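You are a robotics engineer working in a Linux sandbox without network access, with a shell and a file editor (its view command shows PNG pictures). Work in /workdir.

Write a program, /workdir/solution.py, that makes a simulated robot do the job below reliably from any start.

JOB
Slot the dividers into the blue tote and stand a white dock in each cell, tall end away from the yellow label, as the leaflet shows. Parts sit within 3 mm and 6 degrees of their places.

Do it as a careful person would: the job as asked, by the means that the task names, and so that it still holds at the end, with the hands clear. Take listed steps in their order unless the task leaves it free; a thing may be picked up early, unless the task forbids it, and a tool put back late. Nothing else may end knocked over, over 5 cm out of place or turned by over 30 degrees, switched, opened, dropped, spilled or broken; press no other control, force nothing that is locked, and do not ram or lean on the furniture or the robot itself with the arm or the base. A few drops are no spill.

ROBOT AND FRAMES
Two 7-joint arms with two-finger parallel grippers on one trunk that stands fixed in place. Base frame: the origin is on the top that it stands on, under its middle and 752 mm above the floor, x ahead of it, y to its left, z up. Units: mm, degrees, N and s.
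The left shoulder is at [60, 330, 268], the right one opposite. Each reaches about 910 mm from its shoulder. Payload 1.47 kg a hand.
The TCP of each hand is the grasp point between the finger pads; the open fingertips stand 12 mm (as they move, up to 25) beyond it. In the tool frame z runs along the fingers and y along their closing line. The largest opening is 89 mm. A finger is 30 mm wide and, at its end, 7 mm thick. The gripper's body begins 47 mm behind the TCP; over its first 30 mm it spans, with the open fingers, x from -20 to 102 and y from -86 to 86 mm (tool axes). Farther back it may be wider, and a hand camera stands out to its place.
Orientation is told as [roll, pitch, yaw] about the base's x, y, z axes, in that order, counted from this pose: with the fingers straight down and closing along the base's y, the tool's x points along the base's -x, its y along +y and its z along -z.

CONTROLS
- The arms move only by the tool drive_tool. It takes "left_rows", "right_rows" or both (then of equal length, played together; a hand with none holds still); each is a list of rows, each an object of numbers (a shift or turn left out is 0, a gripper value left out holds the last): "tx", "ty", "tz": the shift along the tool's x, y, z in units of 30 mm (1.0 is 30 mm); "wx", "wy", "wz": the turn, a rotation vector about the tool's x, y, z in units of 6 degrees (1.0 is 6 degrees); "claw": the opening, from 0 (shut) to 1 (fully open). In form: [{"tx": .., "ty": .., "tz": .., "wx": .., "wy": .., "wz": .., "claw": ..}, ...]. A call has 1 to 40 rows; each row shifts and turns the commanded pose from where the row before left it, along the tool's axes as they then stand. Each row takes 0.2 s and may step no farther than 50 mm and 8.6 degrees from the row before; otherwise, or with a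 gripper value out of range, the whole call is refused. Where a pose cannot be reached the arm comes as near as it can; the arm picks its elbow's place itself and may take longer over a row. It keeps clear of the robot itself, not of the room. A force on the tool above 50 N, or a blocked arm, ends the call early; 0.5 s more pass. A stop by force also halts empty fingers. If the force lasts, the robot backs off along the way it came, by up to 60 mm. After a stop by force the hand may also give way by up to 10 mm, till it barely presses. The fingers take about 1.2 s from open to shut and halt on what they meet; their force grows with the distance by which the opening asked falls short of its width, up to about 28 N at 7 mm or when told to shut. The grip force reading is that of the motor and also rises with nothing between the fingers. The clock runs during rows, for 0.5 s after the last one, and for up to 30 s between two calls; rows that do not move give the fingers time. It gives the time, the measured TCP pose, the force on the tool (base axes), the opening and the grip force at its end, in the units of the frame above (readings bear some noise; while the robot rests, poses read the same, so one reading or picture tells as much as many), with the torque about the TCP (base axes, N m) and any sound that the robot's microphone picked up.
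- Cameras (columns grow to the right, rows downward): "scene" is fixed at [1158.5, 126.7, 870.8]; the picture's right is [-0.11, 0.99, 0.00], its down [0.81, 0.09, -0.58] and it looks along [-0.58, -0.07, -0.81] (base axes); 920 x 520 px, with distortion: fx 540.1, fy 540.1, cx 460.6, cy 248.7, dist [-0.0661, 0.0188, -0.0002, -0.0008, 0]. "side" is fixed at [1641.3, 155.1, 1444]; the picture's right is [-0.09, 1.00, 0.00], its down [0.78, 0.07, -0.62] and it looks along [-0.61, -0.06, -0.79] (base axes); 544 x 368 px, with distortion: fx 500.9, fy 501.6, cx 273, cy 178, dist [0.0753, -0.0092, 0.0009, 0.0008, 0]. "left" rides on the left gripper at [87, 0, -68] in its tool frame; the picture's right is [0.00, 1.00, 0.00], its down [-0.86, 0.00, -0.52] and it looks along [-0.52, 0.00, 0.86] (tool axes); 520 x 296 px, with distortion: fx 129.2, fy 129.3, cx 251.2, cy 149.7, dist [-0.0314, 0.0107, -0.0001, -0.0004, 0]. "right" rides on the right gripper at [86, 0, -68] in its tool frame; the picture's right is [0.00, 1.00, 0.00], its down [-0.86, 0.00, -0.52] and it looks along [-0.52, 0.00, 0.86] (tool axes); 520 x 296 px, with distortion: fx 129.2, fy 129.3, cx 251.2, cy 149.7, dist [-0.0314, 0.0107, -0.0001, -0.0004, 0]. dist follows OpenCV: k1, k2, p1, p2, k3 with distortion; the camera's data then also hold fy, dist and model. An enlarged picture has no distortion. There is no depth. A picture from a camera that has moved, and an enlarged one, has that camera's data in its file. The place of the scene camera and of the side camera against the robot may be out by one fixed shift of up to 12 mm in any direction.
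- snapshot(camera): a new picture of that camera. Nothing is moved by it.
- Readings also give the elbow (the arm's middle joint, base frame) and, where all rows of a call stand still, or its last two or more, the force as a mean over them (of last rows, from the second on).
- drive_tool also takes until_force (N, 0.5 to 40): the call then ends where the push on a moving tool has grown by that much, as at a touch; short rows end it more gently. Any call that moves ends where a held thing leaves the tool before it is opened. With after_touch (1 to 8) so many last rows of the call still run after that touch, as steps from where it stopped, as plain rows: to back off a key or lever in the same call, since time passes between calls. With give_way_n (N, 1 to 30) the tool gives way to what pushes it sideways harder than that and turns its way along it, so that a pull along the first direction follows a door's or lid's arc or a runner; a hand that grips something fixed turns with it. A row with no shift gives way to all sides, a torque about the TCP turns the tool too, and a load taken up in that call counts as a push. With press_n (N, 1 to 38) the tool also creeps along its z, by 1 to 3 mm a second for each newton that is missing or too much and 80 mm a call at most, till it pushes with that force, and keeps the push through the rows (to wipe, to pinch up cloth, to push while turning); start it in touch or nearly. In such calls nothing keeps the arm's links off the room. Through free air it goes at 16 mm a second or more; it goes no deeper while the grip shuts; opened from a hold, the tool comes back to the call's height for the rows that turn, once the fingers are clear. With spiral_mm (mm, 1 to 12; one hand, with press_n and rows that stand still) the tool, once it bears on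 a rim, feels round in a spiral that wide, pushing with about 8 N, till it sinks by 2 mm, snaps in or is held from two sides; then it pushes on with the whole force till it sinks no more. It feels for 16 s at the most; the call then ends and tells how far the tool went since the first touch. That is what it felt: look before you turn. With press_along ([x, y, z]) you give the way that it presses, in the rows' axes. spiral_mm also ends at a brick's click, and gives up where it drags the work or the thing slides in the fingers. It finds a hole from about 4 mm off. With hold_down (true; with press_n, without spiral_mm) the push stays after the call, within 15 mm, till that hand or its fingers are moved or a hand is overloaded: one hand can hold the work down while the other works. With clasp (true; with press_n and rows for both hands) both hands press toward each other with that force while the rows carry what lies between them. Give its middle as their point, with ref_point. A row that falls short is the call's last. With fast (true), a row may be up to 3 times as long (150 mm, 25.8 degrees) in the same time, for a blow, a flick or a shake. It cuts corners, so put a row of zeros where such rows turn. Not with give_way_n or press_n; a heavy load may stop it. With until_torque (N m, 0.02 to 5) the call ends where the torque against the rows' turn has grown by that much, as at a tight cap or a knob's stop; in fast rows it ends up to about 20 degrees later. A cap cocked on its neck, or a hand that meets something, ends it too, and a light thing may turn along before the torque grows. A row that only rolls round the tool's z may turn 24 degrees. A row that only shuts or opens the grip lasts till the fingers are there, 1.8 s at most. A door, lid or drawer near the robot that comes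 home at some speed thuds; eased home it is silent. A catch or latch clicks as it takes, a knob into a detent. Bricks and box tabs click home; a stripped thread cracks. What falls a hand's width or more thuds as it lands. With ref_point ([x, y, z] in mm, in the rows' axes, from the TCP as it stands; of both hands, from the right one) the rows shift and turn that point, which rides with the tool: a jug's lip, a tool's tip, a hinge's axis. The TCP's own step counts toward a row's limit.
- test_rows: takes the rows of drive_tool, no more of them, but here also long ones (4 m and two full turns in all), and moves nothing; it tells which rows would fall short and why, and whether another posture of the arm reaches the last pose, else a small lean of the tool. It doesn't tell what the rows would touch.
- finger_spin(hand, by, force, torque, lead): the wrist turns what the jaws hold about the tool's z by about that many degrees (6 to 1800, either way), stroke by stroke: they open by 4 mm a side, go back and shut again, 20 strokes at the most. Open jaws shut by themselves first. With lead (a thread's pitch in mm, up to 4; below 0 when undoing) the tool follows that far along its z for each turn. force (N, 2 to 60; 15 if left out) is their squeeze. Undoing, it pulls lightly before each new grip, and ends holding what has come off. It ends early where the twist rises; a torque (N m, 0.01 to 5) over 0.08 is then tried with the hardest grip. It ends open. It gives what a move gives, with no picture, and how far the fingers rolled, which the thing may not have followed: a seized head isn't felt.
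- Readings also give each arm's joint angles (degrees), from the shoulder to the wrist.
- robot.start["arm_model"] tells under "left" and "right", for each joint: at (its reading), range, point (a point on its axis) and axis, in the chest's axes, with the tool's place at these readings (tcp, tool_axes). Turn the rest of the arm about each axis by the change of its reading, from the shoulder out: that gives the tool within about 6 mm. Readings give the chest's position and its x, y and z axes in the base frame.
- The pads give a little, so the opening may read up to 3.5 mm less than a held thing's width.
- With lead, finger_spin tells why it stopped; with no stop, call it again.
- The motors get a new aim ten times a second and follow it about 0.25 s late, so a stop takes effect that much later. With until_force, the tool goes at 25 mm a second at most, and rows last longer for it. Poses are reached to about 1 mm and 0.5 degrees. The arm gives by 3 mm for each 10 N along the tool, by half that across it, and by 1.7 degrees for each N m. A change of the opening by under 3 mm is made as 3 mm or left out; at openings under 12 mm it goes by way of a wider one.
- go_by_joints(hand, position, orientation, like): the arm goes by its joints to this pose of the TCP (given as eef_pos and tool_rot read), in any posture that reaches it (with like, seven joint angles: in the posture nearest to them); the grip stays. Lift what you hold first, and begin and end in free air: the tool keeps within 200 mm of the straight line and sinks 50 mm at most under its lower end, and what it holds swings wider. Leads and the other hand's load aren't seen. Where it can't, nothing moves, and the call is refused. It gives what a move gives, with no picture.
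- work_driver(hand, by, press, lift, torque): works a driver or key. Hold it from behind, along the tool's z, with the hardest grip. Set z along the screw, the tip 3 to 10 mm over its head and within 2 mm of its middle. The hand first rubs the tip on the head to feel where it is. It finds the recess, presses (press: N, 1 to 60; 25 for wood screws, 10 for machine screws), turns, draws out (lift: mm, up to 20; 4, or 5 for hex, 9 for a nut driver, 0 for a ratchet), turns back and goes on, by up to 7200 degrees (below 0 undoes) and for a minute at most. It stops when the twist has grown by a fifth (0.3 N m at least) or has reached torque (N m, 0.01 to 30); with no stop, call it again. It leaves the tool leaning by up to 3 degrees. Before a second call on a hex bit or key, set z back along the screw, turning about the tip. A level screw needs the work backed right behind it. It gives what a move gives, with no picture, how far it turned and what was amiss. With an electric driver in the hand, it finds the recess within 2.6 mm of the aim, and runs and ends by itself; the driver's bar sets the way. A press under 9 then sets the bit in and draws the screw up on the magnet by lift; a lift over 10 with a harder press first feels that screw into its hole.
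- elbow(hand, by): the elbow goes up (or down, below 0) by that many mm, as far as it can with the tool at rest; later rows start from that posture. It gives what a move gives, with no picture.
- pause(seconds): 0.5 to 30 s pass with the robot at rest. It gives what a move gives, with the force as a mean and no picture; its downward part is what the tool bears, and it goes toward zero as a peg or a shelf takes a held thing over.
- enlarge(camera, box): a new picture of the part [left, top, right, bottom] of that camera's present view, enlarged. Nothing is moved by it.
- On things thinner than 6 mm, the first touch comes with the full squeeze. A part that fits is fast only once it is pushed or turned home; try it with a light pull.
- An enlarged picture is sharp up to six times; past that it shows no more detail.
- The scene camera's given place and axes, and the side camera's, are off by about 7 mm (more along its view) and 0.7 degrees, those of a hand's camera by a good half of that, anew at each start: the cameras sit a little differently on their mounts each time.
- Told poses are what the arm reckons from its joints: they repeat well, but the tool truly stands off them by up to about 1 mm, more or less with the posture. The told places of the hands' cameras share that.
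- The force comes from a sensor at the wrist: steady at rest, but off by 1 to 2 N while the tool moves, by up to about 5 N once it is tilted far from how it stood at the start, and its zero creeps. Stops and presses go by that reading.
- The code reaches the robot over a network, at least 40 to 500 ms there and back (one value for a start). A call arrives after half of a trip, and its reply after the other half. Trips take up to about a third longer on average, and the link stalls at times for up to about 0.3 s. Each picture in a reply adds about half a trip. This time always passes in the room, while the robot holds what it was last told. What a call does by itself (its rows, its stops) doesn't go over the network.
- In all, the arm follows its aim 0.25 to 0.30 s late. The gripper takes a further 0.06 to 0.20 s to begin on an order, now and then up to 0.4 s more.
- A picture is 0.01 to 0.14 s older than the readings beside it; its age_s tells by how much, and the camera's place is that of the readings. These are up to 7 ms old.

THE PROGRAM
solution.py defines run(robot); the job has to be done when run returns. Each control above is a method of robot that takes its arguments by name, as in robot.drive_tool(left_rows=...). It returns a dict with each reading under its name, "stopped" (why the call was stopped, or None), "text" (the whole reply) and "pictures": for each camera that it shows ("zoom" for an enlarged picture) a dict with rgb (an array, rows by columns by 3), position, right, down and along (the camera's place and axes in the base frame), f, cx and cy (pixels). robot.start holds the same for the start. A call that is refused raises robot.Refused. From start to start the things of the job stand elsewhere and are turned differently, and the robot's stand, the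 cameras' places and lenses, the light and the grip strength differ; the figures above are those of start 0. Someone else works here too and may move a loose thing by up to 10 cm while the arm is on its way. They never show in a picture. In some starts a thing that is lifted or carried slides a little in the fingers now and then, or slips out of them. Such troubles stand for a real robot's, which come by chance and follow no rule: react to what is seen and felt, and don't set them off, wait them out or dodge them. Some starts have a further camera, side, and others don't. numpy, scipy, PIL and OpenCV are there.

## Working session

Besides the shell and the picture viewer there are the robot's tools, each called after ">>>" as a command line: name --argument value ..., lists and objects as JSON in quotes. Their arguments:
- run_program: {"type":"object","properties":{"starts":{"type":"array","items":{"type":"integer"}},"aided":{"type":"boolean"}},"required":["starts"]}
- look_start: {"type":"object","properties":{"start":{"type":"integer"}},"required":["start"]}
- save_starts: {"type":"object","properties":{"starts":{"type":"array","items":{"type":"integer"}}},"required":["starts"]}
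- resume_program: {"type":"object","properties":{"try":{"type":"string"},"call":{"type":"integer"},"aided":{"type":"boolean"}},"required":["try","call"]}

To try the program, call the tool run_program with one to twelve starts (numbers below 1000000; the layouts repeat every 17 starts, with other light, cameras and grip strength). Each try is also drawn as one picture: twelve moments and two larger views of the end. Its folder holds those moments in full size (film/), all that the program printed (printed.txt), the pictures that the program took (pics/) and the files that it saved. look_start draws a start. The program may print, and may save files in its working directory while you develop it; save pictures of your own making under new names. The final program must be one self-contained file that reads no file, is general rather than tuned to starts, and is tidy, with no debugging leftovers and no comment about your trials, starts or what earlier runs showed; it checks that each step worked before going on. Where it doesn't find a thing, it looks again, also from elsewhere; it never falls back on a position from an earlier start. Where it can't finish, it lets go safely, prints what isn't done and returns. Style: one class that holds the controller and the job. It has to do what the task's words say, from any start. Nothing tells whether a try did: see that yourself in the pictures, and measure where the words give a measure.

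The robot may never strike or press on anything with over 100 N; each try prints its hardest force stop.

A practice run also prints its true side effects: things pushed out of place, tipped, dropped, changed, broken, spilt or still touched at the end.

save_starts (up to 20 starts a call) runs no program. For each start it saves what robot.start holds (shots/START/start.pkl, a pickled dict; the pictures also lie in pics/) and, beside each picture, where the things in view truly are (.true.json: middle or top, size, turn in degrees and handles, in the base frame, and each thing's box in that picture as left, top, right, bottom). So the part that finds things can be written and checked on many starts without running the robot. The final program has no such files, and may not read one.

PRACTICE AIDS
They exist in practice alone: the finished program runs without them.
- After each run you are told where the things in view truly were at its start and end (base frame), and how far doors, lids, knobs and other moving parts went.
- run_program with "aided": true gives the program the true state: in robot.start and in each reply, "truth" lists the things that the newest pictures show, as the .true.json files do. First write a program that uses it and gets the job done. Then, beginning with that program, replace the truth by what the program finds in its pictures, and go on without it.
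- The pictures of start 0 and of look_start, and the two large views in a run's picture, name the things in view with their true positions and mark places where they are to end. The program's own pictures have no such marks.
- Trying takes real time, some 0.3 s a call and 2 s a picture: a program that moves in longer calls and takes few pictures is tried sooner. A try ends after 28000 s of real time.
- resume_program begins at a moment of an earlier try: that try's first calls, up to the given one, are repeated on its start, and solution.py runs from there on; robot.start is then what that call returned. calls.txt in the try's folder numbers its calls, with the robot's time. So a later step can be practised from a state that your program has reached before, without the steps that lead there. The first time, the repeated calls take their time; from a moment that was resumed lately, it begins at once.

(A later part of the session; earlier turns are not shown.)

```bash
cd /workdir && cat src/c_arm.py src/d_grasps.py
```

```text
# ---------------------------------------------------------------- the arms

FINGERS_DOWN = np.diag([-1.0, 1.0, -1.0, 1.0])
WIDEST = 88.9
SHOULDER_HOUSING = np.vstack([box((-40, 40), (55, 100), (-20, 35)), box((-40, 40), (-25, 15, 55, 100), (80, 120))])


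def arm_model(start, hand):
    model, chest = start["arm_model"][hand], np.array(start["chest position"])
    tool = shift(chest + model["tcp"])
    tool[:3, :3] = Rotation.from_matrix(np.transpose(model["tool_axes"])).as_matrix()
    return SimpleNamespace(at=np.array(model["at"]), limits=np.array(model["range"]), points=chest + model["point"],
                           axes=unit(np.array(model["axis"])), tool=tool, sign=1 if hand == "right" else -1)


def skeleton(arm, joints):
    """The tool's pose, and a point on each joint's axis with that axis."""
    moves = [np.eye(4)]
    for point, axis, angle in zip(arm.points, arm.axes, joints - arm.at):
        swing = turn(axis, angle)
        swing[:3, 3] = point - swing[:3, :3] @ point
        moves.append(moves[-1] @ swing)
    moves = np.array(moves[1:])
    return (moves[-1] @ arm.tool, np.einsum("jab,jb->ja", moves[:, :3, :3], arm.points) + moves[:, :3, 3],
            np.einsum("jab,jb->ja", moves[:, :3, :3], arm.axes))


def solve(arm, pose, joints, free=np.ones(7)):
    """The joint angles that reach a pose with the least motion of the free joints, or None."""
    for _ in range(40):
        tool, points, axes = skeleton(arm, joints)
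        error = np.r_[(pose[:3, 3] - tool[:3, 3]) / 300, cv2.Rodrigues(pose[:3, :3] @ tool[:3, :3].T)[0].ravel()]
        if error @ error < 1e-7:
            inside = (joints > arm.limits[:, 0] + 2) & (joints < arm.limits[:, 1] - 2)
            return joints if inside.all() else None
        rates = np.vstack([np.cross(axes, tool[:3, 3] - points).T / 300, axes.T]) * free
        change = rates.T @ np.linalg.solve(rates @ rates.T + 1e-4 * np.eye(6), error)
        joints = joints + np.degrees(change) * min(1, 0.3 / np.abs(change).max())
    return None


def posture(arm, pose, swivel=0):
    """Joint angles for a pose with the elbow up and the upper arm rolled by swivel, or None."""
    reach = pose[:3, 3] - 247 * pose[:3, 2] - arm.points[0]
    bearing = np.degrees(np.arctan2(reach[1], reach[0]))
    roll = np.degrees(np.arctan2(reach @ pose[:3, 1], reach @ pose[:3, 0]))
    guess = np.array([arm.sign * (bearing - swivel / 2), 20, arm.sign * swivel, 100, 0, 60, -arm.sign * roll])
    return solve(arm, pose, guess, np.array([1, 1, 0, 1, 1, 1, 1]))


def near_singular(postures):
    """Whether the wrist is nearly straight in one of some neighbouring postures, or a joint swings far between them."""
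    return np.abs(postures)[:, 5].min() < 10 or np.ptp(postures, axis=0).max() > 40


def fingertip(opening):
    """How far the fingertips stand beyond the TCP."""
    return np.sqrt(55 ** 2 - (opening / 2 - 9) ** 2) - 30


def beads(start, end, radius, count):
    return balls_at(np.linspace(start, end, count), radius)


def hand_balls(opening):
    """The gripper and its camera as balls [x, y, z, radius] in the tool's frame."""
    pad, tip = opening / 2, fingertip(opening)
    half = np.vstack([
        beads((-12, pad + 3.5, tip - 3), (12, pad + 3.5, tip - 3), 3.5, 5),
        beads((-12, pad + 3.5, tip - 10), (12, pad + 3.5, tip - 10), 3.5, 5),
        beads((-9, pad + 7, tip - 20), (9, pad + 7, tip - 20), 7, 3),
        beads((-9, pad + 8, tip - 32), (9, pad + 8, tip - 32), 8, 3),
        beads((0, pad + 15, tip - 48), (0, pad + 26, tip - 62), 15, 2),
        beads((0, pad + 26, tip - 62), (0, 35, -90), 16, 3),
        beads((87, 14, -80), (50, 14, -100), 22, 2)])
    return np.vstack([half, half * [1, -1, 1, 1], beads((0, 0, -100), (0, 0, -245), 50, 4), [[-35, 0, -95, 32]]])


def moved_balls(pose, balls):
    return np.c_[placed(pose, balls[:, :3]), balls[:, 3]]


def arm_balls(arm, joints, tool_balls):
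    """The upper arm, and the rest of the arm with what is given in the tool's frame, as two sets of balls."""
    tool, (shoulder, _, upper, elbow, wrist, _, _), axes = skeleton(arm, joints)
    _, inward, along, elbow_in, forearm, wrist_in, _ = arm.sign * axes
    housing = shoulder + SHOULDER_HOUSING @ [np.cross(inward, along), inward, along]
    return (np.vstack([balls_at(housing, 33), beads(shoulder + 150 * along, upper - 20 * along, 52, 5)]),
            np.vstack([beads(elbow, elbow - 75 * elbow_in, 60, 3), beads(wrist - 300 * forearm, wrist, 55, 8),
                       beads(wrist - 90 * forearm - 45 * wrist_in, wrist - 55 * wrist_in, 50, 3),
                       moved_balls(tool, tool_balls)]))


# ---------------------------------------------------------------- grasps

def grasp(cost, tips, along, closing, width, spare, draw=0):
    """A way to hold a thing, in its frame: where the fingertips are, how they point and how they close.

    The jaws come down on it opened by spare more than its width, and draw back by draw when nearly shut.
    """
    tool = shift(tips - fingertip(width) * along)
    tool[:3, :3] = np.c_[np.cross(closing, along), closing, along]
    return SimpleNamespace(cost=cost, start=tool, held=tool, width=width, opening=width + spare, draw=draw)


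def seating_grasps(kind, pose):
    """The grasps with which a thing can be put into its place, leaving room for the fingers there."""
    grasps = []
    if kind is DOCK:
        for side, lean, spare, height in product((1, -1), (0, 15, -15, 30, -30), (24, 12), (10.5, 14)):
            tips = (2 * height - 19) * Y + (height + 15 * abs(np.sin(np.radians(lean)))) * Z
            cost = abs(lean) / 4 - spare / 12 + 3 * (height - 10.5)
            grasps.append(grasp(cost, tips, -turn(X, lean)[:3, 2], side * X, 35, spare))
        return grasps
    offsets = (12, 62, -62) if kind is LONG else (COLUMN / 2, -COLUMN / 2, 1.5 * COLUMN, -1.5 * COLUMN)
    for side, (rank, offset) in product((1, -1), enumerate(offsets)):
        grasps += [grasp(10 * rank - spare / 10, Z - side * offset * X, -Z, side * Y, 2.4, spare) for spare in (20, 12)]
        if abs(pose[2, 1]) > 0.99:
            # Slanting jaws reach round a divider that lies flat, and it turns between them as they shut.
            scoop = grasp(10 * rank + 20, -12.5 * Z - side * offset * X, -Z, side * Y, 2.4, 38, 21)
            scoop.start = turn(X, -45 * np.sign(pose[2, 1])) @ scoop.held @ shift(4.5 * Z)
            grasps.append(scoop)
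    return grasps


def leaflet_grasps():
    """The grasps on the leaflet's top edge."""
    _, back, up = LEAFLET_LEAN[:3, :3].T
    return [grasp(abs(offset) / 10, offset * X + 283 * up + 1.5 * back, -up, side * back, 3, 50)
            for offset, side in product((0, 50, -50, 100, -100), (1, -1))]


def moving_grasps(kind, pose):
    """Further grasps, which serve only to bring a thing to where it can be taken properly."""
    if kind is not DOCK:
        return [grasp(abs(offset) / 15 - depth / 2 - spare / 8, offset * X + depth * face * Y, face * Y, side * Z, 34, spare)
                for face, side, offset, depth, spare in
                product((1, -1), (1, -1), (0, 25, -25, 50, -50, 75, -75), (9, 5, 2.2), (16, 7))]
    grasps = []
    for (closing, width), side, lean, depth in product(((X, 37), (Y, 61)), (1, -1), range(0, 360, 15), (4, -6, -12)):
        along = -turn(closing, lean)[:3, 2]
        cost = 12 * (1 + along @ pose[2, :3]) - depth / 2 + width / 12
        grasps.append(grasp(cost, 4 * pose[2, :3] + depth * along, along, side * closing, width, 26))
    return grasps
```

```bash
cd /workdir && cat src/e_job.py
```

```text
# ---------------------------------------------------------------- the controller and the job

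HANDS = ("left", "right")
HOVER, DOCK_RELEASE, AMPLE_ROOM, MARGIN = 68, 5, 8, 14
SEEN, PLAIN, SURE = 0.35, 0.43, 0.6


def lowest(kind, pose):
    return placed(pose, kind.corners)[:, 2].min()


def solid(kind, pose):
    return kind.planes @ inverse(pose)


def twins(kind, pose):
    """The poses in which a thing looks just as it does in this one."""
    return [pose] if kind is DOCK else [pose, pose @ turn(Z, 180)]


def lookalikes(kind, pose):
    """The poses that are easily taken for this one."""
    return [pose, pose @ turn(Z if kind is DOCK else X, 180)]


def resting(kind, face):
    """The poses in which a part lies with one face on the mat."""
    plane, yaws = kind.planes[face], range(0, 360, 6) if kind is DOCK else range(0, 180, 2)
    return np.array([shift(-plane[3] * Z) @ turn(Z, yaw) @ upward(-plane[:3]) for yaw in yaws])


def guesses(kind, frame, views, solids):
    """Batches of poses that a part may have round a frame: first upright, then fallen in ever less usual ways."""
    def matches(poses, count):
        return [pose for view in views[:2] for pose in match(kind, frame @ poses, view, 220, count)]

    if kind is DOCK:
        yield [pose @ flip for pose in matches(resting(kind, 4), 8) for flip in FLIPS[:2]]
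        lying = [pose for face in (0, 1, 2, 3, 5) for pose in matches(resting(kind, face), 12)]
        yield sift([pose for pose in lying if has_room(pose, solids)], views, solids)
        yield sift(rummage(frame, views, solids), views, solids)
    else:
        yield matches(resting(kind, 4), 8)
        rolled = np.array([shift(25 * Z) @ turn(Z, yaw) @ turn(X, roll)
                           for yaw, roll in product(range(0, 180, 2), range(0, 180, 20))])
        yield [pose for guess in matches(rolled, 8)
               for pose in lookalikes(kind, locate(kind, guess, [10, 10, 10, 12, 5, 5], views, solids))]


def corner_gap(kind, pose, other):
    return np.linalg.norm(placed(pose, kind.corners) - placed(other, kind.corners), axis=1).max()


def settled(kind, pose):
    """A pose in the tote's frame, laid flat if it is about so on one level; or else None."""
    plane = kind.planes[np.argmin(kind.planes[:, :3] @ pose[2, :3])]
    flat = upward(-pose[:3, :3] @ plane[:3]) @ pose
    flat[:3, 3] = pose[:3, 3]
    feet = placed(flat, 0.9 * kind.corners[np.abs(kind.corners @ plane[:3] + plane[3]) < 1])[:, :2]
    levels = {max(top[-1, 2] for top in LEVELS if (top[0, :2] < foot).all() and (foot < top[-1, :2]).all())
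              for foot in feet}
    flat[2, 3] = max(levels) - plane[3]
    return flat if (len(levels) == 1 or kind is not DOCK) and corner_gap(kind, flat, pose) < 6 else None


def level_spread(pose, reach, angle):
    """The spread, in a thing's own axes, of its shifts and turns on a level."""
    up = np.abs(pose[2, :3])
    return np.r_[0.1 + reach * (1 - up), 0.05 + angle * up ** 2]


def fills(thing, place):
    """Whether a thing sits in a place. A divider's ends hide in the slots, so it is seen less well lengthwise."""
    limits = [2.6, 2.6, 6, 6, 6, 4.5] if place.kind is DOCK else [8, 2.4, 4, 8, 2, 1.2]
    return thing.kind is place.kind and any(
        np.linalg.norm((step_between(place.pose, pose) / limits).reshape(2, 3), axis=1).max() < 1
        for pose in twins(thing.kind, thing.pose))


def release_opening(width):
    return max(width + 7, 14)


def slide_spread(grip):
    """How far a held thing may be off: little along the jaws' closing line, and more where it can slide."""
    closing = np.abs(grip[:3, 1])
    return np.r_[3 - 2 * closing, 0.7 + 1.3 * closing]


class TotePacker:
    """Sees, plans and moves. A step that fails raises RuntimeError, and the job goes on from a fresh look."""

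    def __init__(self, robot):
        self.robot = robot
        self.readings = dict(robot.start)
        self.arms = {hand: arm_model(robot.start, hand) for hand in HANDS}
        self.mounts = {camera: np.zeros(6) for camera in robot.start["pictures"]}
        self.lenses = {camera: make_view(picture, camera, np.zeros(6), NO_BALLS)
                       for camera, picture in robot.start["pictures"].items()}
        self.on_tool = {hand: inverse(self.tool(hand)) @ self.lenses[hand].told for hand in HANDS}
        self.fixed_cameras = [camera for camera in self.lenses if camera not in HANDS]
        self.trunk = np.vstack([beads(0 * Z, 900 * Z, 45, 19)] +
                               [beads(arm.points[0] - 260 * Z, arm.points[0], 58, 7)
                                for arm in self.arms.values()])
        self.goals = {hand: self.tool(hand) for hand in HANDS}
        self.calibrations, self.rests = dict.fromkeys(HANDS, 0.0), {}
        self.tote, self.leaflet, self.leaflet_home, self.ground = None, None, None, NO_SOLIDS
        self.places, self.things, self.tried_grips = [], [], []
        self.load = None

    # -------- readings and plain moves

    def call(self, control, **arguments):
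        reply = getattr(self.robot, control)(**arguments)
        self.readings.update(reply)
        return reply

    def tool(self, hand):
        pose = shift(self.readings[hand + "_eef_pos"])
        pose[:3, :3] = Rotation.from_euler("xyz", self.readings[hand + "_tool_rot"], degrees=True).as_matrix()
        return pose @ FINGERS_DOWN

    def aim(self, hand):
        """The commanded pose, from which rows count: the tool stands a little off it, unless it was stopped."""
        step = step_between(self.tool(hand), self.goals[hand])
        return self.tool(hand) @ motion(0.7 * step * (np.abs(step).max() < 1.5))

    def joints(self, hand):
        return np.array(self.readings[hand + "_joint angles"])

    def opening(self, hand):
        return float(np.clip(self.readings[hand + "_opening"], 0, WIDEST))

    def set_jaws(self, hand, opening):
        self.call("drive_tool", **{hand + "_rows": [{"claw": min(float(opening) / WIDEST, 1.0)}, {}]})

    def glide(self, hand, goal, pace=5, force=15):
        """Moves the tool in a straight line, by pace mm a row, and tells whether it met less than that force."""
        step = step_between(self.aim(hand), goal)
        self.goals[hand] = goal
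        count = int(min(39, max(np.linalg.norm(step[:3]) / pace, np.linalg.norm(step[3:]) / 6))) + 1
        rows = []
        for index in range(count):
            way = step[:3] @ motion(step * index / count)[:3, :3]
            rows.append(dict(zip(("tx", "ty", "tz", "wx", "wy", "wz"), (np.r_[way / 30, step[3:] / 6] / count).tolist())))
        return not self.call("drive_tool", until_force=force, **{hand + "_rows": rows})["stopped"]

    # -------- keeping clear

    def solids(self, *without):
        """All that stands on the table, but for the leaflet and the things named."""
        things = [thing for thing in self.things if not any(thing is other for other in without)]
        return np.vstack([self.ground] + [solid(thing.kind, thing.pose)[None] for thing in things])

    def body(self, postures):
        """The trunk, and the arms in the postures given for their hands, as balls."""
        arms = (arm_balls(self.arms[hand], joints, hand_balls(self.opening(hand))) for hand, joints in postures.items())
        return np.vstack([self.trunk, *chain(*arms)])

    def furniture(self):
        return np.array([solid(LEAFLET, self.leaflet), face_planes(placed(self.leaflet, LEAFLET_STAND)),
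                         face_planes(placed(self.tote, SHELF))])

    def room(self, hand, postures, tool_balls, solids, margin=6):
        """The least clearance over some postures; beyond margin, that from furniture and robot counts a third."""
        other, furniture, least = HANDS[hand == "left"], self.furniture(), AMPLE_ROOM
        rest = self.body({other: self.rests[other]})
        for joints in postures:
            upper, lower = arm_balls(self.arms[hand], joints, tool_balls)
            wide = min((cdist(lower[:, :3], rest[:, :3]) - lower[:, 3:] - rest[:, 3]).min(),
                       clearances(np.vstack([upper, lower]), furniture).min())
            least = min(least, (wide - margin) / 3, clearances(lower, solids).min(initial=least) + 2, joints[1] + 55)
        return least

    def can_glide(self, hand, goal):
        joints = solve(self.arms[hand], goal, self.joints(hand))
        return joints is not None and self.room(hand, [joints], hand_balls(self.opening(hand)), NO_SOLIDS) > -1

    def route(self, hand, goal):
        """Postures that lead to the goal, drawn up toward the rest posture as far as the way needs it."""
        start, balls, solids = self.joints(hand), hand_balls(self.opening(hand)), self.solids()
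        if self.load:
            thing = self.load.thing
            outer = balls_at(thing.kind.edges[::3, 0], 0)
            balls, solids = np.vstack([balls, moved_balls(inverse(self.load.grip), outer)]), self.solids(thing)
        at_ends, best = self.room(hand, [start, goal], balls, solids), None
        pulls = [[0] + 5 * [share] + [0] for share in (0, 0.08, 0.2, 0.5, 1)] + [[1] + 5 * [0.2] + [0]]
        for shares in sorted(product(pulls, repeat=2), key=np.sum):
            stops = [start]
            for end, share in zip((start, goal, goal), shares + (0,)):
                stop = end + (self.rests[hand] - end) * share
                count = int(np.ceil(np.abs((stop - stops[-1]) * [1, 1, 1, 1, 1, 1, 0.3]).max() / 60))
                stops += list(np.linspace(stops[-1], stop, count + 1)[1:])
            room = self.room(hand, chain(*(np.linspace(a, b, 16) for a, b in zip(stops, stops[1:]))), balls, solids)
            if best is None or room > best.room + 0.3:
                best = SimpleNamespace(room=room, stops=stops[1:])
            if best.room > at_ends - 0.7:
                break
        if best.room < min(at_ends - 0.7, -1):
            raise RuntimeError(f"the {hand} arm has no free way")
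        return best.stops

    def travel(self, hand, goal):
        """Takes an arm through free air to a posture."""
        for joints in self.route(hand, goal):
            pose = skeleton(self.arms[hand], joints)[0]
            angles = Rotation.from_matrix((pose @ FINGERS_DOWN)[:3, :3]).as_euler("xyz", degrees=True)
            try:
                self.call("go_by_joints", hand=hand, position=pose[:3, 3].tolist(), orientation=angles.tolist(),
                          like=joints.tolist())
                self.goals[hand] = pose
            except self.robot.Refused:
                self.glide(hand, pose)
            self.check_load()
            if max(apart(self.tool(hand), pose)) > 6:
                raise RuntimeError(f"the {hand} arm fell short of its goal")

    def park(self, hand):
        if np.abs(self.joints(hand) - self.rests[hand]).max() > 15:
            self.travel(hand, self.rests[hand])

    def reach(self, hand, goal):
        """Takes an arm to a posture, once the other one is out of its way."""
        self.park(HANDS[hand == "left"])
        self.travel(hand, goal)

    # -------- seeing

    def view(self, camera, points=None):
        """A new picture; given points, it is enlarged as far as it still shows them."""
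        if points is None:
            picture = self.call("snapshot", camera=camera)["pictures"][camera]
        else:
            lens = self.lenses[camera]
            told = self.tool(camera) @ self.on_tool[camera] if camera in HANDS else lens.told
            lens.pose = told @ motion(self.mounts[camera])
            size = np.array(lens.rgb.shape[1::-1])
            pixels = np.clip(project(lens, points), 0, size)
            half = size / 2 * np.clip(((np.ptp(pixels, axis=0) + 24) / size).max(), 1 / 6, 0.9)
            middle = np.clip((pixels.min(0) + pixels.max(0)) / 2, half, size - half)
            part = np.r_[middle - half, middle + half].astype(int).tolist()
            picture = self.call("enlarge", camera=camera, box=part)["pictures"]["zoom"]
        return make_view(picture, camera, self.mounts[camera], self.body({hand: self.joints(hand) for hand in HANDS}))

    def anchor(self, view, kind, pose, spread):
        """Corrects a view's pose by a shape whose pose is known, and tells how plainly it shows that shape."""
        solids = self.solids()
        found = (locate if spread[0] > 2 else search)(kind, pose, 1.5 * np.array(spread), [view], solids)
        found = polish(kind, found, spread, [view], solids, pose)
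        plainness = score(kind, found, [view], solids)
        if plainness > SEEN:
            view.pose = pose @ inverse(found) @ view.pose
        return plainness

    def calibrate_hand(self, hand):
        """Finds from the open fingers how the hand's camera sits on its mount, unless that is well known."""
        if self.calibrations[hand] < 0.72:
            view = self.view(hand, placed(self.tool(hand), FINGERS.corners))
            plainness = self.anchor(view, FINGERS, self.tool(hand), [3, 3, 3, 0.25, 0.25, 0.25])
            if plainness > self.calibrations[hand]:
                self.calibrations[hand], self.mounts[hand] = plainness, step_between(view.told, view.pose)

    def calibrate_fixed(self, camera):
        """Finds from the tote and its mat how a fixed camera stands."""
        view = self.view(camera, placed(self.tote, MAT))
        self.anchor(view, STATION, self.tote, [14, 14, 14, 0.5, 0.5, 0.5])
        self.mounts[camera] = step_between(view.told, view.pose)

    def go_look(self, point, distance, heading):
        """Brings a hand's camera over a point, looking about that way, and gives that hand."""
        ways = sorted((3 * abs(lean) + abs(yaw) + back + np.linalg.norm(self.arms[hand].points[0] - point) / 2,
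                       hand, lean, yaw, back) for hand, lean, yaw, back in
                      product(HANDS, (0, 20, -20, 40, -40), range(-180, 180, 30), (0, 80)))
        best = None
        for cost, hand, lean, yaw, back in ways:
            if best and best.cost < cost:
                break
            aim = shift(point) @ turn(Z, heading + yaw) @ turn(Y, lean) @ FINGERS_DOWN
            joints = posture(self.arms[hand], aim @ shift([-10, 0, -distance - back]))
            room = 0 if joints is None else self.room(hand, [joints], hand_balls(WIDEST), self.solids(), MARGIN)
            cost += 3 * (AMPLE_ROOM - room) ** 2
            if room > 0 and (best is None or cost < best.cost):
                best = SimpleNamespace(cost=cost, hand=hand, joints=joints)
        if best is None:
            raise RuntimeError("no camera can be brought to where it is needed")
        self.reach(best.hand, best.joints)
        self.set_jaws(best.hand, WIDEST)
        self.calibrate_hand(best.hand)
        return best.hand

    def heading(self):
        return np.degrees(np.arctan2(self.tote[1, 0], self.tote[0, 0]))

    def find_tote(self, view):
        """Looks for the tote and its label in a wide view, and tells whether they show."""
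        turns = np.array([shift([500, 0, 4]) @ turn(Z, yaw) for yaw in range(0, 180, 3)])
        labels = np.vstack([box(range(-30, 31, 5), [-113], range(10, 31, 5)),
                            box(range(-30, 31, 5), range(-140, -119, 5), [0])])
        for pose in match(TOTE, turns, view, 600, 2):
            pose = search(TOTE, pose, [3, 3, 0, 0, 0, 1.5], [view], NO_SOLIDS)
            sides = np.array([pose @ turn(Z, yaw) for yaw in range(0, 360, 90)])
            yellow = np.sort(sample(channel(view, "yellow"), project(view, placed(sides, labels))))[:, -20:].mean(1)
            if yellow.max() > 20:
                self.tote = sides[yellow.argmax()]
                return True
        return False

    def measure_tote(self):
        """Measures the tote with a hand's camera from opposite sides, so that the camera's errors cancel."""
        views = []
        for heading in (-90, 90, -90):
            hand = self.go_look(self.tote[:3, 3], 150, self.heading() + heading)
            views = views[-1:] + [self.view(hand, placed(self.tote, 1.25 * TOTE.corners))]
            self.tote = locate(TOTE, self.tote, [20, 20, 7, 0, 0, 1], views, NO_SOLIDS)
        self.tote = polish(TOTE, self.tote, [3, 3, 3, 0, 0, 1], views, NO_SOLIDS)
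        if score(TOTE, self.tote, views, NO_SOLIDS) < SEEN:
            raise RuntimeError("the tote does not show from close by")

    def find_leaflet(self, views):
        """Finds the board behind the tote in the first view, and measures it in all of them."""
        steps = motion([[x, y, 0, 0, 0, yaw] for x, y, yaw in product(range(-30, 30, 6), range(-40, 41, 5), range(-12, 13))])
        poses = []
        for x in range(-240, 241, 60):
            middle = self.tote @ shift([x, 205, TABLE])
            fits = agreement(LEAFLET, middle @ steps, outlines(LEAFLET, middle, views[:1], NO_SOLIDS), 3)
            poses.append(search(LEAFLET, middle @ steps[fits.argmax()], [3, 3, 2, 0.3, 0.3, 0.7], views[:1], NO_SOLIDS))
        pose = max(poses, key=lambda pose: score(LEAFLET, pose, views[:1], NO_SOLIDS))
        if score(LEAFLET, pose, views[:1], NO_SOLIDS) < SEEN:
            raise RuntimeError("the leaflet was not found")
        pose = self.tote @ motion(step_between(self.tote, pose) * [1, 1, 0, 0, 0, 1]) @ shift(TABLE * Z)
        pose = search(LEAFLET, pose, [3, 3, 0, 0, 0, 0.7], views, NO_SOLIDS)
        self.leaflet = polish(LEAFLET, pose, [3, 3, 0, 0, 0, 1], views, NO_SOLIDS)

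    def find_workplace(self):
        """Finds the tote and the leaflet, clears the view and calibrates the cameras."""
        for hand in HANDS:
            self.glide(hand, shift(max(0, 340 - self.tool(hand)[2, 3]) * Z) @ self.tool(hand))
        view = next(filter(self.find_tote, map(self.view, self.fixed_cameras + list(HANDS))), None)
        if view is None:
            raise RuntimeError("the tote was not found")
        self.find_leaflet([view])
        for hand, arm in self.arms.items():
            x, y, _ = self.tote[:3, 3] - arm.points[0]
            toward = shift(arm.points[0]) @ turn(Z, np.degrees(np.arctan2(y, x)))
            self.rests[hand] = posture(arm, toward @ shift([230, 0, 250]) @ turn(Z, 90 * arm.sign) @ FINGERS_DOWN)
        self.measure_tote()
        for hand in HANDS:
            self.park(hand)
            self.calibrate_hand(hand)
        for camera in self.fixed_cameras:
            self.calibrate_fixed(camera)
        self.find_leaflet([self.view(camera) for camera in self.lenses])
        self.leaflet_home = self.leaflet
        self.ground = np.array([face_planes(corners) for corners in GROUND]) @ inverse(self.tote)
        self.places = [SimpleNamespace(kind=kind, pose=self.tote @ pose) for kind, pose in PLACES]
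```

```bash
cd /workdir && cat src/f_job.py
```

```text
    # -------- keeping track of the parts

    def missing(self, kind):
        return sum(place.kind is kind for place in self.places) - sum(thing.kind is kind for thing in self.things)

    def forget(self, thing):
        self.things = [other for other in self.things if other is not thing]

    def fit(self, kind, pose, spread, views, *without):
        """The part that the views show near a pose, with a score that tells how plainly."""
        solids = self.solids(*without)
        pose = polish(kind, search(kind, pose, spread, views, solids), spread, views, solids, pose)
        plainness = score(kind, pose, views, solids)
        flat = settled(kind, inverse(self.tote) @ pose)
        if flat is not None:
            pose = polish(kind, self.tote @ flat, level_spread(flat, 2, 2), views, solids)
        return SimpleNamespace(kind=kind, pose=pose, score=plainness)

    def recognise(self, thing, spread, views):
        """A known part as the views show it, a dock either way round."""
        poses = lookalikes(DOCK, thing.pose) if thing.kind is DOCK else [thing.pose]
        return max((self.fit(thing.kind, pose, spread, views, thing) for pose in poses), key=lambda seen: seen.score)

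    def credible(self, thing, views):
        """Whether a dock has room where it seems to be, or a divider shows brown that is no other divider's."""
        if thing.kind is DOCK:
            return has_room(thing.pose, np.vstack([self.solids(), self.furniture()]))
        others = np.array([solid(other.kind, other.pose) for other in self.things if other.kind is not DOCK])
        points, values = placed(thing.pose, box(np.linspace(-90, 90, 12), (0,), (-6, 6))), [[0]]
        for view in views:
            cast = redness(np.percentile(self.lenses[view.camera].rgb, 99, axis=(0, 1)))
            brown = redness(sample(view.rgb, project(view, points[None]))[0]) - cast
            shown = in_sight(view, points, self.solids()[len(LEVELS):])
            values.append((brown * in_sight(view, points, others, 1000))[shown])
        return np.median(np.hstack(values)) > 0.035

    def adopt(self, found, views):
        """Keeps the credible ones of some new parts. Where that makes too many of a kind, the faintest goes."""
        for thing in sorted(found, key=lambda thing: -thing.score):
            if self.credible(thing, views):
                self.things.append(thing)
            if self.missing(thing.kind) < 0:
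                self.forget(min((other for other in self.things if other.kind is thing.kind),
                                key=lambda other: other.score + self.seated(other) - 0.08 * (other is thing)))

    def detect(self, kind, frame, views, thorough):
        """The unknown parts of one kind that the views may show round a frame."""
        found = []
        for batch in guesses(kind, frame, views, self.solids()):
            sure = [thing.pose for thing in self.things if thing.kind is kind and thing.score > SURE]
            for guess in batch:
                if all(max(apart(pose, guess)) > 10 for pose in sure):
                    seen = self.fit(kind, guess, [4, 4, 3, 3, 3, 3], views)
                    if seen.score > SEEN and self.credible(seen, views):
                        found.append(seen)
                        sure += twins(kind, seen.pose) if seen.score > SURE else []
            if not thorough or (kind is DOCK and any(thing.score > SURE for thing in found)):
                break
        return found

    def survey(self, point, thorough):
        """Takes stock round a point from several sides, if thorough of fallen parts too; gives what shows faintly."""
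        frame = shift([*point[:2], self.tote[2, 3]]) @ turn(Z, self.heading())
        region, views = placed(frame, box((-130, 130), (-190, 190), (20,))), []
        for heading in (0, 90, 180, -90) if thorough else (0, 180):
            views.append(self.view(self.go_look(frame[:3, 3], 220, self.heading() + heading), region))
        views += [self.view(camera, region) for camera in self.fixed_cameras]
        found = [thing for kind in filter(self.missing, KINDS) for thing in self.detect(kind, frame, views, thorough)]
        self.adopt([thing for thing in found if thing.score > PLAIN], views)
        at_work = (self.open_places() + self.places[-1:])[0].kind
        for thing in self.things:
            if (np.linalg.norm(thing.pose[:2, 3] - point[:2]) < 150
                    and (thing.kind is at_work or not self.seated(thing))
                    and self.fit(thing.kind, thing.pose, np.full(6, 1.5), views, thing).score < 0.8 * SEEN):
                self.forget(thing)
        return [thing for thing in found if thing.score <= PLAIN and self.credible(thing, views)]

    def find_parts(self, hints):
        """Looks round until every part shows plainly, first at the hints; in the end a fainter one will do."""
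        near = list(placed(self.tote, box((-250, 250), (10,), (0,))))
        far = list(placed(self.tote, box((0, -330, 330), (-110, 130), (0,))))
        faint = []
        for point, thorough in chain(product(hints, [True]), product(near + far, [False]), product(far + near, [True])):
            if any(map(self.missing, KINDS)):
                faint += self.survey(point, thorough)
        self.things += sorted((thing for thing in faint if self.missing(thing.kind)), key=lambda thing: thing.score)[-1:]

    def seated(self, thing):
        return any(fills(thing, place) for place in self.places)

    def open_places(self):
        return [place for place in self.places if not any(fills(thing, place) for thing in self.things)]

    # -------- planning

    def approach(self, hand, thing, pose, *openings):
        """The cost of bringing the tool to a pose, with the postures behind it and above it; or None."""
        arm, solids = self.arms[hand], self.solids(thing)
        balls = np.vstack([hand_balls(min(opening, WIDEST)) for opening in openings])
        if (pose[2, 2] > -0.45 or np.linalg.norm(pose[:3, 3] - 247 * pose[:3, 2] - arm.points[0]) > 725
                or clearances(moved_balls(pose, balls), solids).min() < -2):
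            return None
        best = None
        for swivel in (0, -30, 30):
            postures = [posture(arm, pose, swivel)]
            if postures[0] is not None:
                postures += [solve(arm, stop, postures[0]) for stop in
                             (pose @ shift(-20 * Z), pose @ shift(-HOVER * Z), shift(HOVER * Z) @ pose)]
            if any(joints is None for joints in postures) or near_singular(postures):
                continue
            room = self.room(hand, postures, balls, solids, MARGIN)
            cost = abs(swivel) / 60 + (AMPLE_ROOM - room) ** 2 / 5
            if room > 0 and (best is None or cost < best.cost):
                best = SimpleNamespace(cost=cost, behind=postures[2], above=postures[3])
        return best

    def plan(self, thing, grasps, targets):
        """The cheapest way to carry a thing to one of the target poses, or None."""
        best = None
        for hold, hand in product(sorted(grasps, key=lambda hold: hold.cost), HANDS):
            if best and best.cost <= hold.cost:
                break
            start = thing.pose @ hold.start
            failures = sum(max(apart(start, tried)) < 8 for tried in self.tried_grips)
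            taking = self.approach(hand, thing, start, hold.opening, hold.opening if hold.draw else hold.width)
            for target in targets if taking else ():
                leaving = self.approach(hand, thing, target @ hold.held, release_opening(hold.width))
                if leaving:
                    swing = np.abs(taking.above - leaving.above).max() + np.abs(taking.above - self.joints(hand))[1]
                    cost = hold.cost + taking.cost + leaving.cost + swing / 200 + 8 * failures
                    if best is None or cost < best.cost:
                        best = SimpleNamespace(cost=cost, thing=thing, hand=hand, hold=hold, target=target,
                                               taking=taking, leaving=leaving)
        return best

    def spots(self, thing, poses):
        """Those of some poses in the tote's frame where there is room for a thing, the nearest first."""
        skin = balls_at(thing.kind.edges[:, 0], 10 if thing.kind is DOCK else -1)
        solids = self.solids(thing)[len(LEVELS):]
        return sorted((pose for pose in self.tote @ poses if clearances(moved_balls(pose, skin), solids).min() > 0),
                      key=lambda pose: apart(thing.pose, pose)[0])

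    def plan_aside(self, thing):
        """A way to put a thing where, and as, it can be taken for seating; or a dock from its top on to its end."""
        goal = next(place for place in self.open_places() if place.kind is thing.kind)
        origin, useful = thing.pose, []
        for thing.pose in self.spots(thing, DOCK_SPOTS if thing.kind is DOCK else DIVIDER_SPOTS):
            if len(useful) < 20 and self.plan_seating(thing, goal, 2 if thing.kind is DOCK else None):
                useful.append(thing.pose)
        thing.pose, grasps = origin, moving_grasps(thing.kind, origin)
        plan = self.plan(thing, grasps, useful)
        if plan is None and thing.kind is DOCK and origin[2, 2] < -0.35:
            return self.plan(thing, grasps, self.spots(thing, DOCK_SPOTS @ shift(8 * Z) @ turn(X, -94))[:20])
        return plan

    def plan_seating(self, thing, place, choice=None):
        grasps = sorted(seating_grasps(thing.kind, thing.pose), key=lambda hold: hold.cost)[:choice]
        return self.plan(thing, grasps, twins(thing.kind, shift(DOCK_RELEASE * (thing.kind is DOCK) * Z) @ place.pose))

    def plan_next(self, place):
        """The next carry toward filling a place, or None."""
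        def urgency(thing):
            """What lies in the tote or on top of something goes first, then what is nearest."""
            x, y, z = step_between(self.tote, thing.pose)[:3]
            can_wait = max(abs(x), abs(y)) > 125 and z + lowest(thing.kind, np.eye(4)) < 5
            return can_wait, min(np.linalg.norm(thing.pose[:3, 3] - arm.points[0]) for arm in self.arms.values())

        loose = sorted((thing for thing in self.things if thing.kind is place.kind and not self.seated(thing)),
                       key=urgency)
        for _, group in groupby(loose, key=lambda thing: urgency(thing)[0]):
            group = list(group)
            for plan in chain((self.plan_seating(thing, place) for thing in group), map(self.plan_aside, group)):
                if plan:
                    return plan
        return None

    def plan_leaflet(self, place):
        """Where the leaflet has to stand for the next carry to become possible."""
        origin = self.leaflet
        try:
            for offset in (0, 130, -130, 190, -190):
                self.leaflet = self.leaflet_home @ shift(offset * X)
                way = np.linspace(placed(origin, LEAFLET.edges[:, 0]), placed(self.leaflet, LEAFLET.edges[:, 0]), 8)
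                if (clearances(balls_at(np.vstack(way), 4), self.solids()[len(LEVELS):]).min() > 0
                        and clearances(self.trunk, self.furniture()).min() > 0 and self.plan_next(place)):
                    return self.leaflet
        finally:
            self.leaflet = origin
        self.things = [thing for thing in self.things if self.seated(thing)]
        raise RuntimeError(f"no {place.kind.name} can be taken")

    # -------- carrying

    def check_load(self):
        """Raises if what was held is no longer between the fingers."""
        if self.load and ("left the tool" in str(self.readings["stopped"])
                          or self.opening(self.load.hand) < 0.55 * self.load.hold.width):
            thing, self.load = self.load.thing, None
            self.forget(thing)
            raise RuntimeError(f"a {thing.kind.name} slipped out")

    def pick(self, plan):
        hand, thing, hold = plan.hand, plan.thing, plan.hold
        self.reach(hand, plan.taking.behind)
        self.set_jaws(hand, hold.opening + 30)
        views = [self.view(hand, placed(thing.pose, 1.3 * thing.kind.corners))]
        seen = self.recognise(thing, level_spread(thing.pose, 3, 2), views)
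        if seen.score < SEEN:
            self.forget(thing)
            raise RuntimeError(f"a {thing.kind.name} is not where it was")
        turned, thing.pose = apart(thing.pose, seen.pose)[1] > 15, seen.pose
        if turned:
            raise RuntimeError(f"a {thing.kind.name} stands another way round than it seemed to")
        start = thing.pose @ hold.start
        self.set_jaws(hand, hold.opening)
        self.glide(hand, start @ shift(-(HOVER - 15) * Z))
        self.glide(hand, start, pace=4, force=6)
        if apart(self.tool(hand), start)[0] < 4:
            if hold.draw:
                self.set_jaws(hand, 12)
                self.glide(hand, start @ shift(-hold.draw * Z), pace=1.5)
            self.set_jaws(hand, 0)
        if abs(self.opening(hand) - hold.width) > 0.8 + 0.2 * hold.width:
            self.forget(thing)
            self.let_go(hand, hold.opening)
            raise RuntimeError(f"a {thing.kind.name} could not be gripped")
        plan.grip, self.load = hold.held, plan
        self.glide(hand, shift(HOVER * Z) @ self.tool(hand))
        self.check_load()

    def tote_views(self, hand, kind, pose):
        """Close views of a part at the tote, each set right by the tote's rim."""
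        points = np.vstack([placed(pose, kind.corners), placed(self.tote, TOTE.corners[1::2])])
        views = [self.view(camera, points) for camera in [hand] + self.fixed_cameras]
        for view in views:
            self.anchor(view, TOTE, self.tote, [1, 1, 1, 0.3, 0.3, 0.3])
        close = self.view(hand, placed(pose, 1.2 * kind.corners))
        close.pose = views[0].pose
        return [close] + views[1:]

    def line_up(self, rise):
        """Moves the load to that far above its target, by where the pictures show it to be in the fingers."""
        load, thing = self.load, self.load.thing
        self.glide(load.hand, shift(rise * Z) @ load.target @ load.grip)
        for _ in range(3):
            self.check_load()
            thing.pose = self.tool(load.hand) @ inverse(load.grip)
            views = self.tote_views(load.hand, thing.kind, thing.pose)
            seen = self.fit(thing.kind, thing.pose, slide_spread(load.grip), views, thing)
            goal, grip = shift(rise * Z) @ load.target, inverse(seen.pose) @ self.tool(load.hand)
            if seen.score > SEEN and max(apart(grip, load.hold.held)) < 15 and self.can_glide(load.hand, goal @ grip):
                load.grip = grip
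            self.glide(load.hand, goal @ load.grip)
            if corner_gap(seen.kind, seen.pose, goal) < 1.2:
                break

    def lower(self):
        """Lowers the load on to its target, and tells whether it came down there."""
        load = self.load
        rise = 8 + max(0, self.tote[2, 3] + RIM - lowest(load.thing.kind, load.target))
        self.line_up(rise)
        self.glide(load.hand, shift(-1.5 * Z) @ load.target @ load.grip, pace=3, force=8)
        short = self.tool(load.hand)[2, 3] - (load.target @ load.grip)[2, 3]
        if short > 8:
            self.check_load()
            self.glide(load.hand, shift((rise - short) * Z) @ self.tool(load.hand))
        return short <= 8

    def let_go(self, hand, opening):
        self.load = None
        self.set_jaws(hand, opening)
        self.glide(hand, self.tool(hand) @ shift(-HOVER * Z))

    def put(self, plan):
        """Sets the load down at its target and sees how it stands; what will not go down there is taken back."""
        hand, thing, origin = plan.hand, plan.thing, plan.thing.pose
        self.travel(hand, plan.leaving.above)
        if not any(self.lower() for _ in range(3)):
            if not plan.hold.draw:
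                self.glide(hand, skeleton(self.arms[hand], plan.leaving.above)[0])
                self.travel(hand, plan.taking.above)
                plan.target = origin
                self.lower()
            raise RuntimeError(f"a {thing.kind.name} would not go down")
        self.let_go(hand, release_opening(self.opening(hand)))
        thing.pose = plan.target
        views = self.tote_views(hand, thing.kind, thing.pose)
        seen = self.recognise(thing, [2 if thing.kind is DOCK else 0.3, 2, 3, 1, 1, 2], views)
        if seen.score < SEEN or corner_gap(thing.kind, seen.pose, thing.pose) > 8:
            self.forget(thing)
            raise RuntimeError(f"a {thing.kind.name} did not stay as it was put")
        thing.pose = seen.pose

    def carry(self, plan):
        """Carries out a plan. Its grip counts against later plans until the part is seated."""
        self.tried_grips.append(plan.thing.pose @ plan.hold.start)
        self.pick(plan)
        self.put(plan)
        if self.seated(plan.thing):
            self.tried_grips = []

    def move_leaflet(self, goal):
        """Takes the leaflet by its top edge and moves it along its length, barely off the table."""
        ways = [(self.approach(hand, None, self.leaflet @ hold.held, hold.opening), hand, hold)
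                for hand, hold in product(HANDS, leaflet_grasps())]
        ways = [(way, hand, hold) for way, hand, hold in ways
                if way and solve(self.arms[hand], goal @ hold.held, way.behind) is not None]
        if not ways:
            raise RuntimeError("the leaflet is out of reach")
        way, hand, hold = min(ways, key=lambda choice: choice[0].cost + choice[2].cost + abs(choice[0].behind[6]) / 90)
        self.reach(hand, way.behind)
        self.set_jaws(hand, hold.opening)
        if self.glide(hand, self.leaflet @ hold.held, force=4):
            self.set_jaws(hand, 0)
            for stop in (shift(4 * Z) @ self.leaflet, shift(4 * Z) @ goal, goal):
                self.glide(hand, stop @ hold.held)
            self.leaflet = self.tool(hand) @ inverse(hold.held)
        self.let_go(hand, hold.opening)
        self.park(hand)
        self.find_leaflet([self.view(camera) for camera in self.lenses])

    # -------- the job

    def free_hands(self):
        """Sets down what is still held, and lifts the hands off the work."""
        if self.load:
            hand, thing = self.load.hand, self.load.thing
            self.glide(hand, shift(-self.tool(hand)[2, 3] * Z) @ self.tool(hand), pace=4, force=4)
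            self.let_go(hand, release_opening(self.opening(hand)))
            self.forget(thing)
        for hand in HANDS:
            if self.tool(hand)[2, 3] < 110:
                self.glide(hand, shift((120 - self.tool(hand)[2, 3]) * Z) @ self.tool(hand))

    def pack(self):
        hints, setbacks = [], 0
        for _ in range(90):
            try:
                if not self.places:
                    self.find_workplace()
                if setbacks or not self.things:
                    self.find_parts(hints)
                if not self.open_places():
                    return
                plan = self.plan_next(self.open_places()[0])
                if plan:
                    self.carry(plan)
                    hints, setbacks = [], 0
                else:
                    self.move_leaflet(self.plan_leaflet(self.open_places()[0]))
            except (RuntimeError, self.robot.Refused) as setback:
                print(f"Setback: {setback}.")
                lower_hand = min((self.tool(hand)[:3, 3] for hand in HANDS), key=lambda point: point[2])
                hints = [lower_hand] if self.things else []
                self.free_hands()
                setbacks += 1
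                if setbacks > 7:
                    return

    def run(self):
        self.pack()
        for _ in range(3):
            if self.places and corner_gap(LEAFLET, self.leaflet, self.leaflet_home) > 20:
                with suppress(RuntimeError, self.robot.Refused):
                    self.move_leaflet(self.leaflet_home)
        for hand in HANDS:
            with suppress(RuntimeError, self.robot.Refused):
                self.park(hand)
        undone = [place.kind.name for place in self.open_places()] if self.places else ["everything"]
        print("Not in place: " + ", ".join(undone) + "." if undone else "The tote is packed.")


def run(robot):
    TotePacker(robot).run()
```

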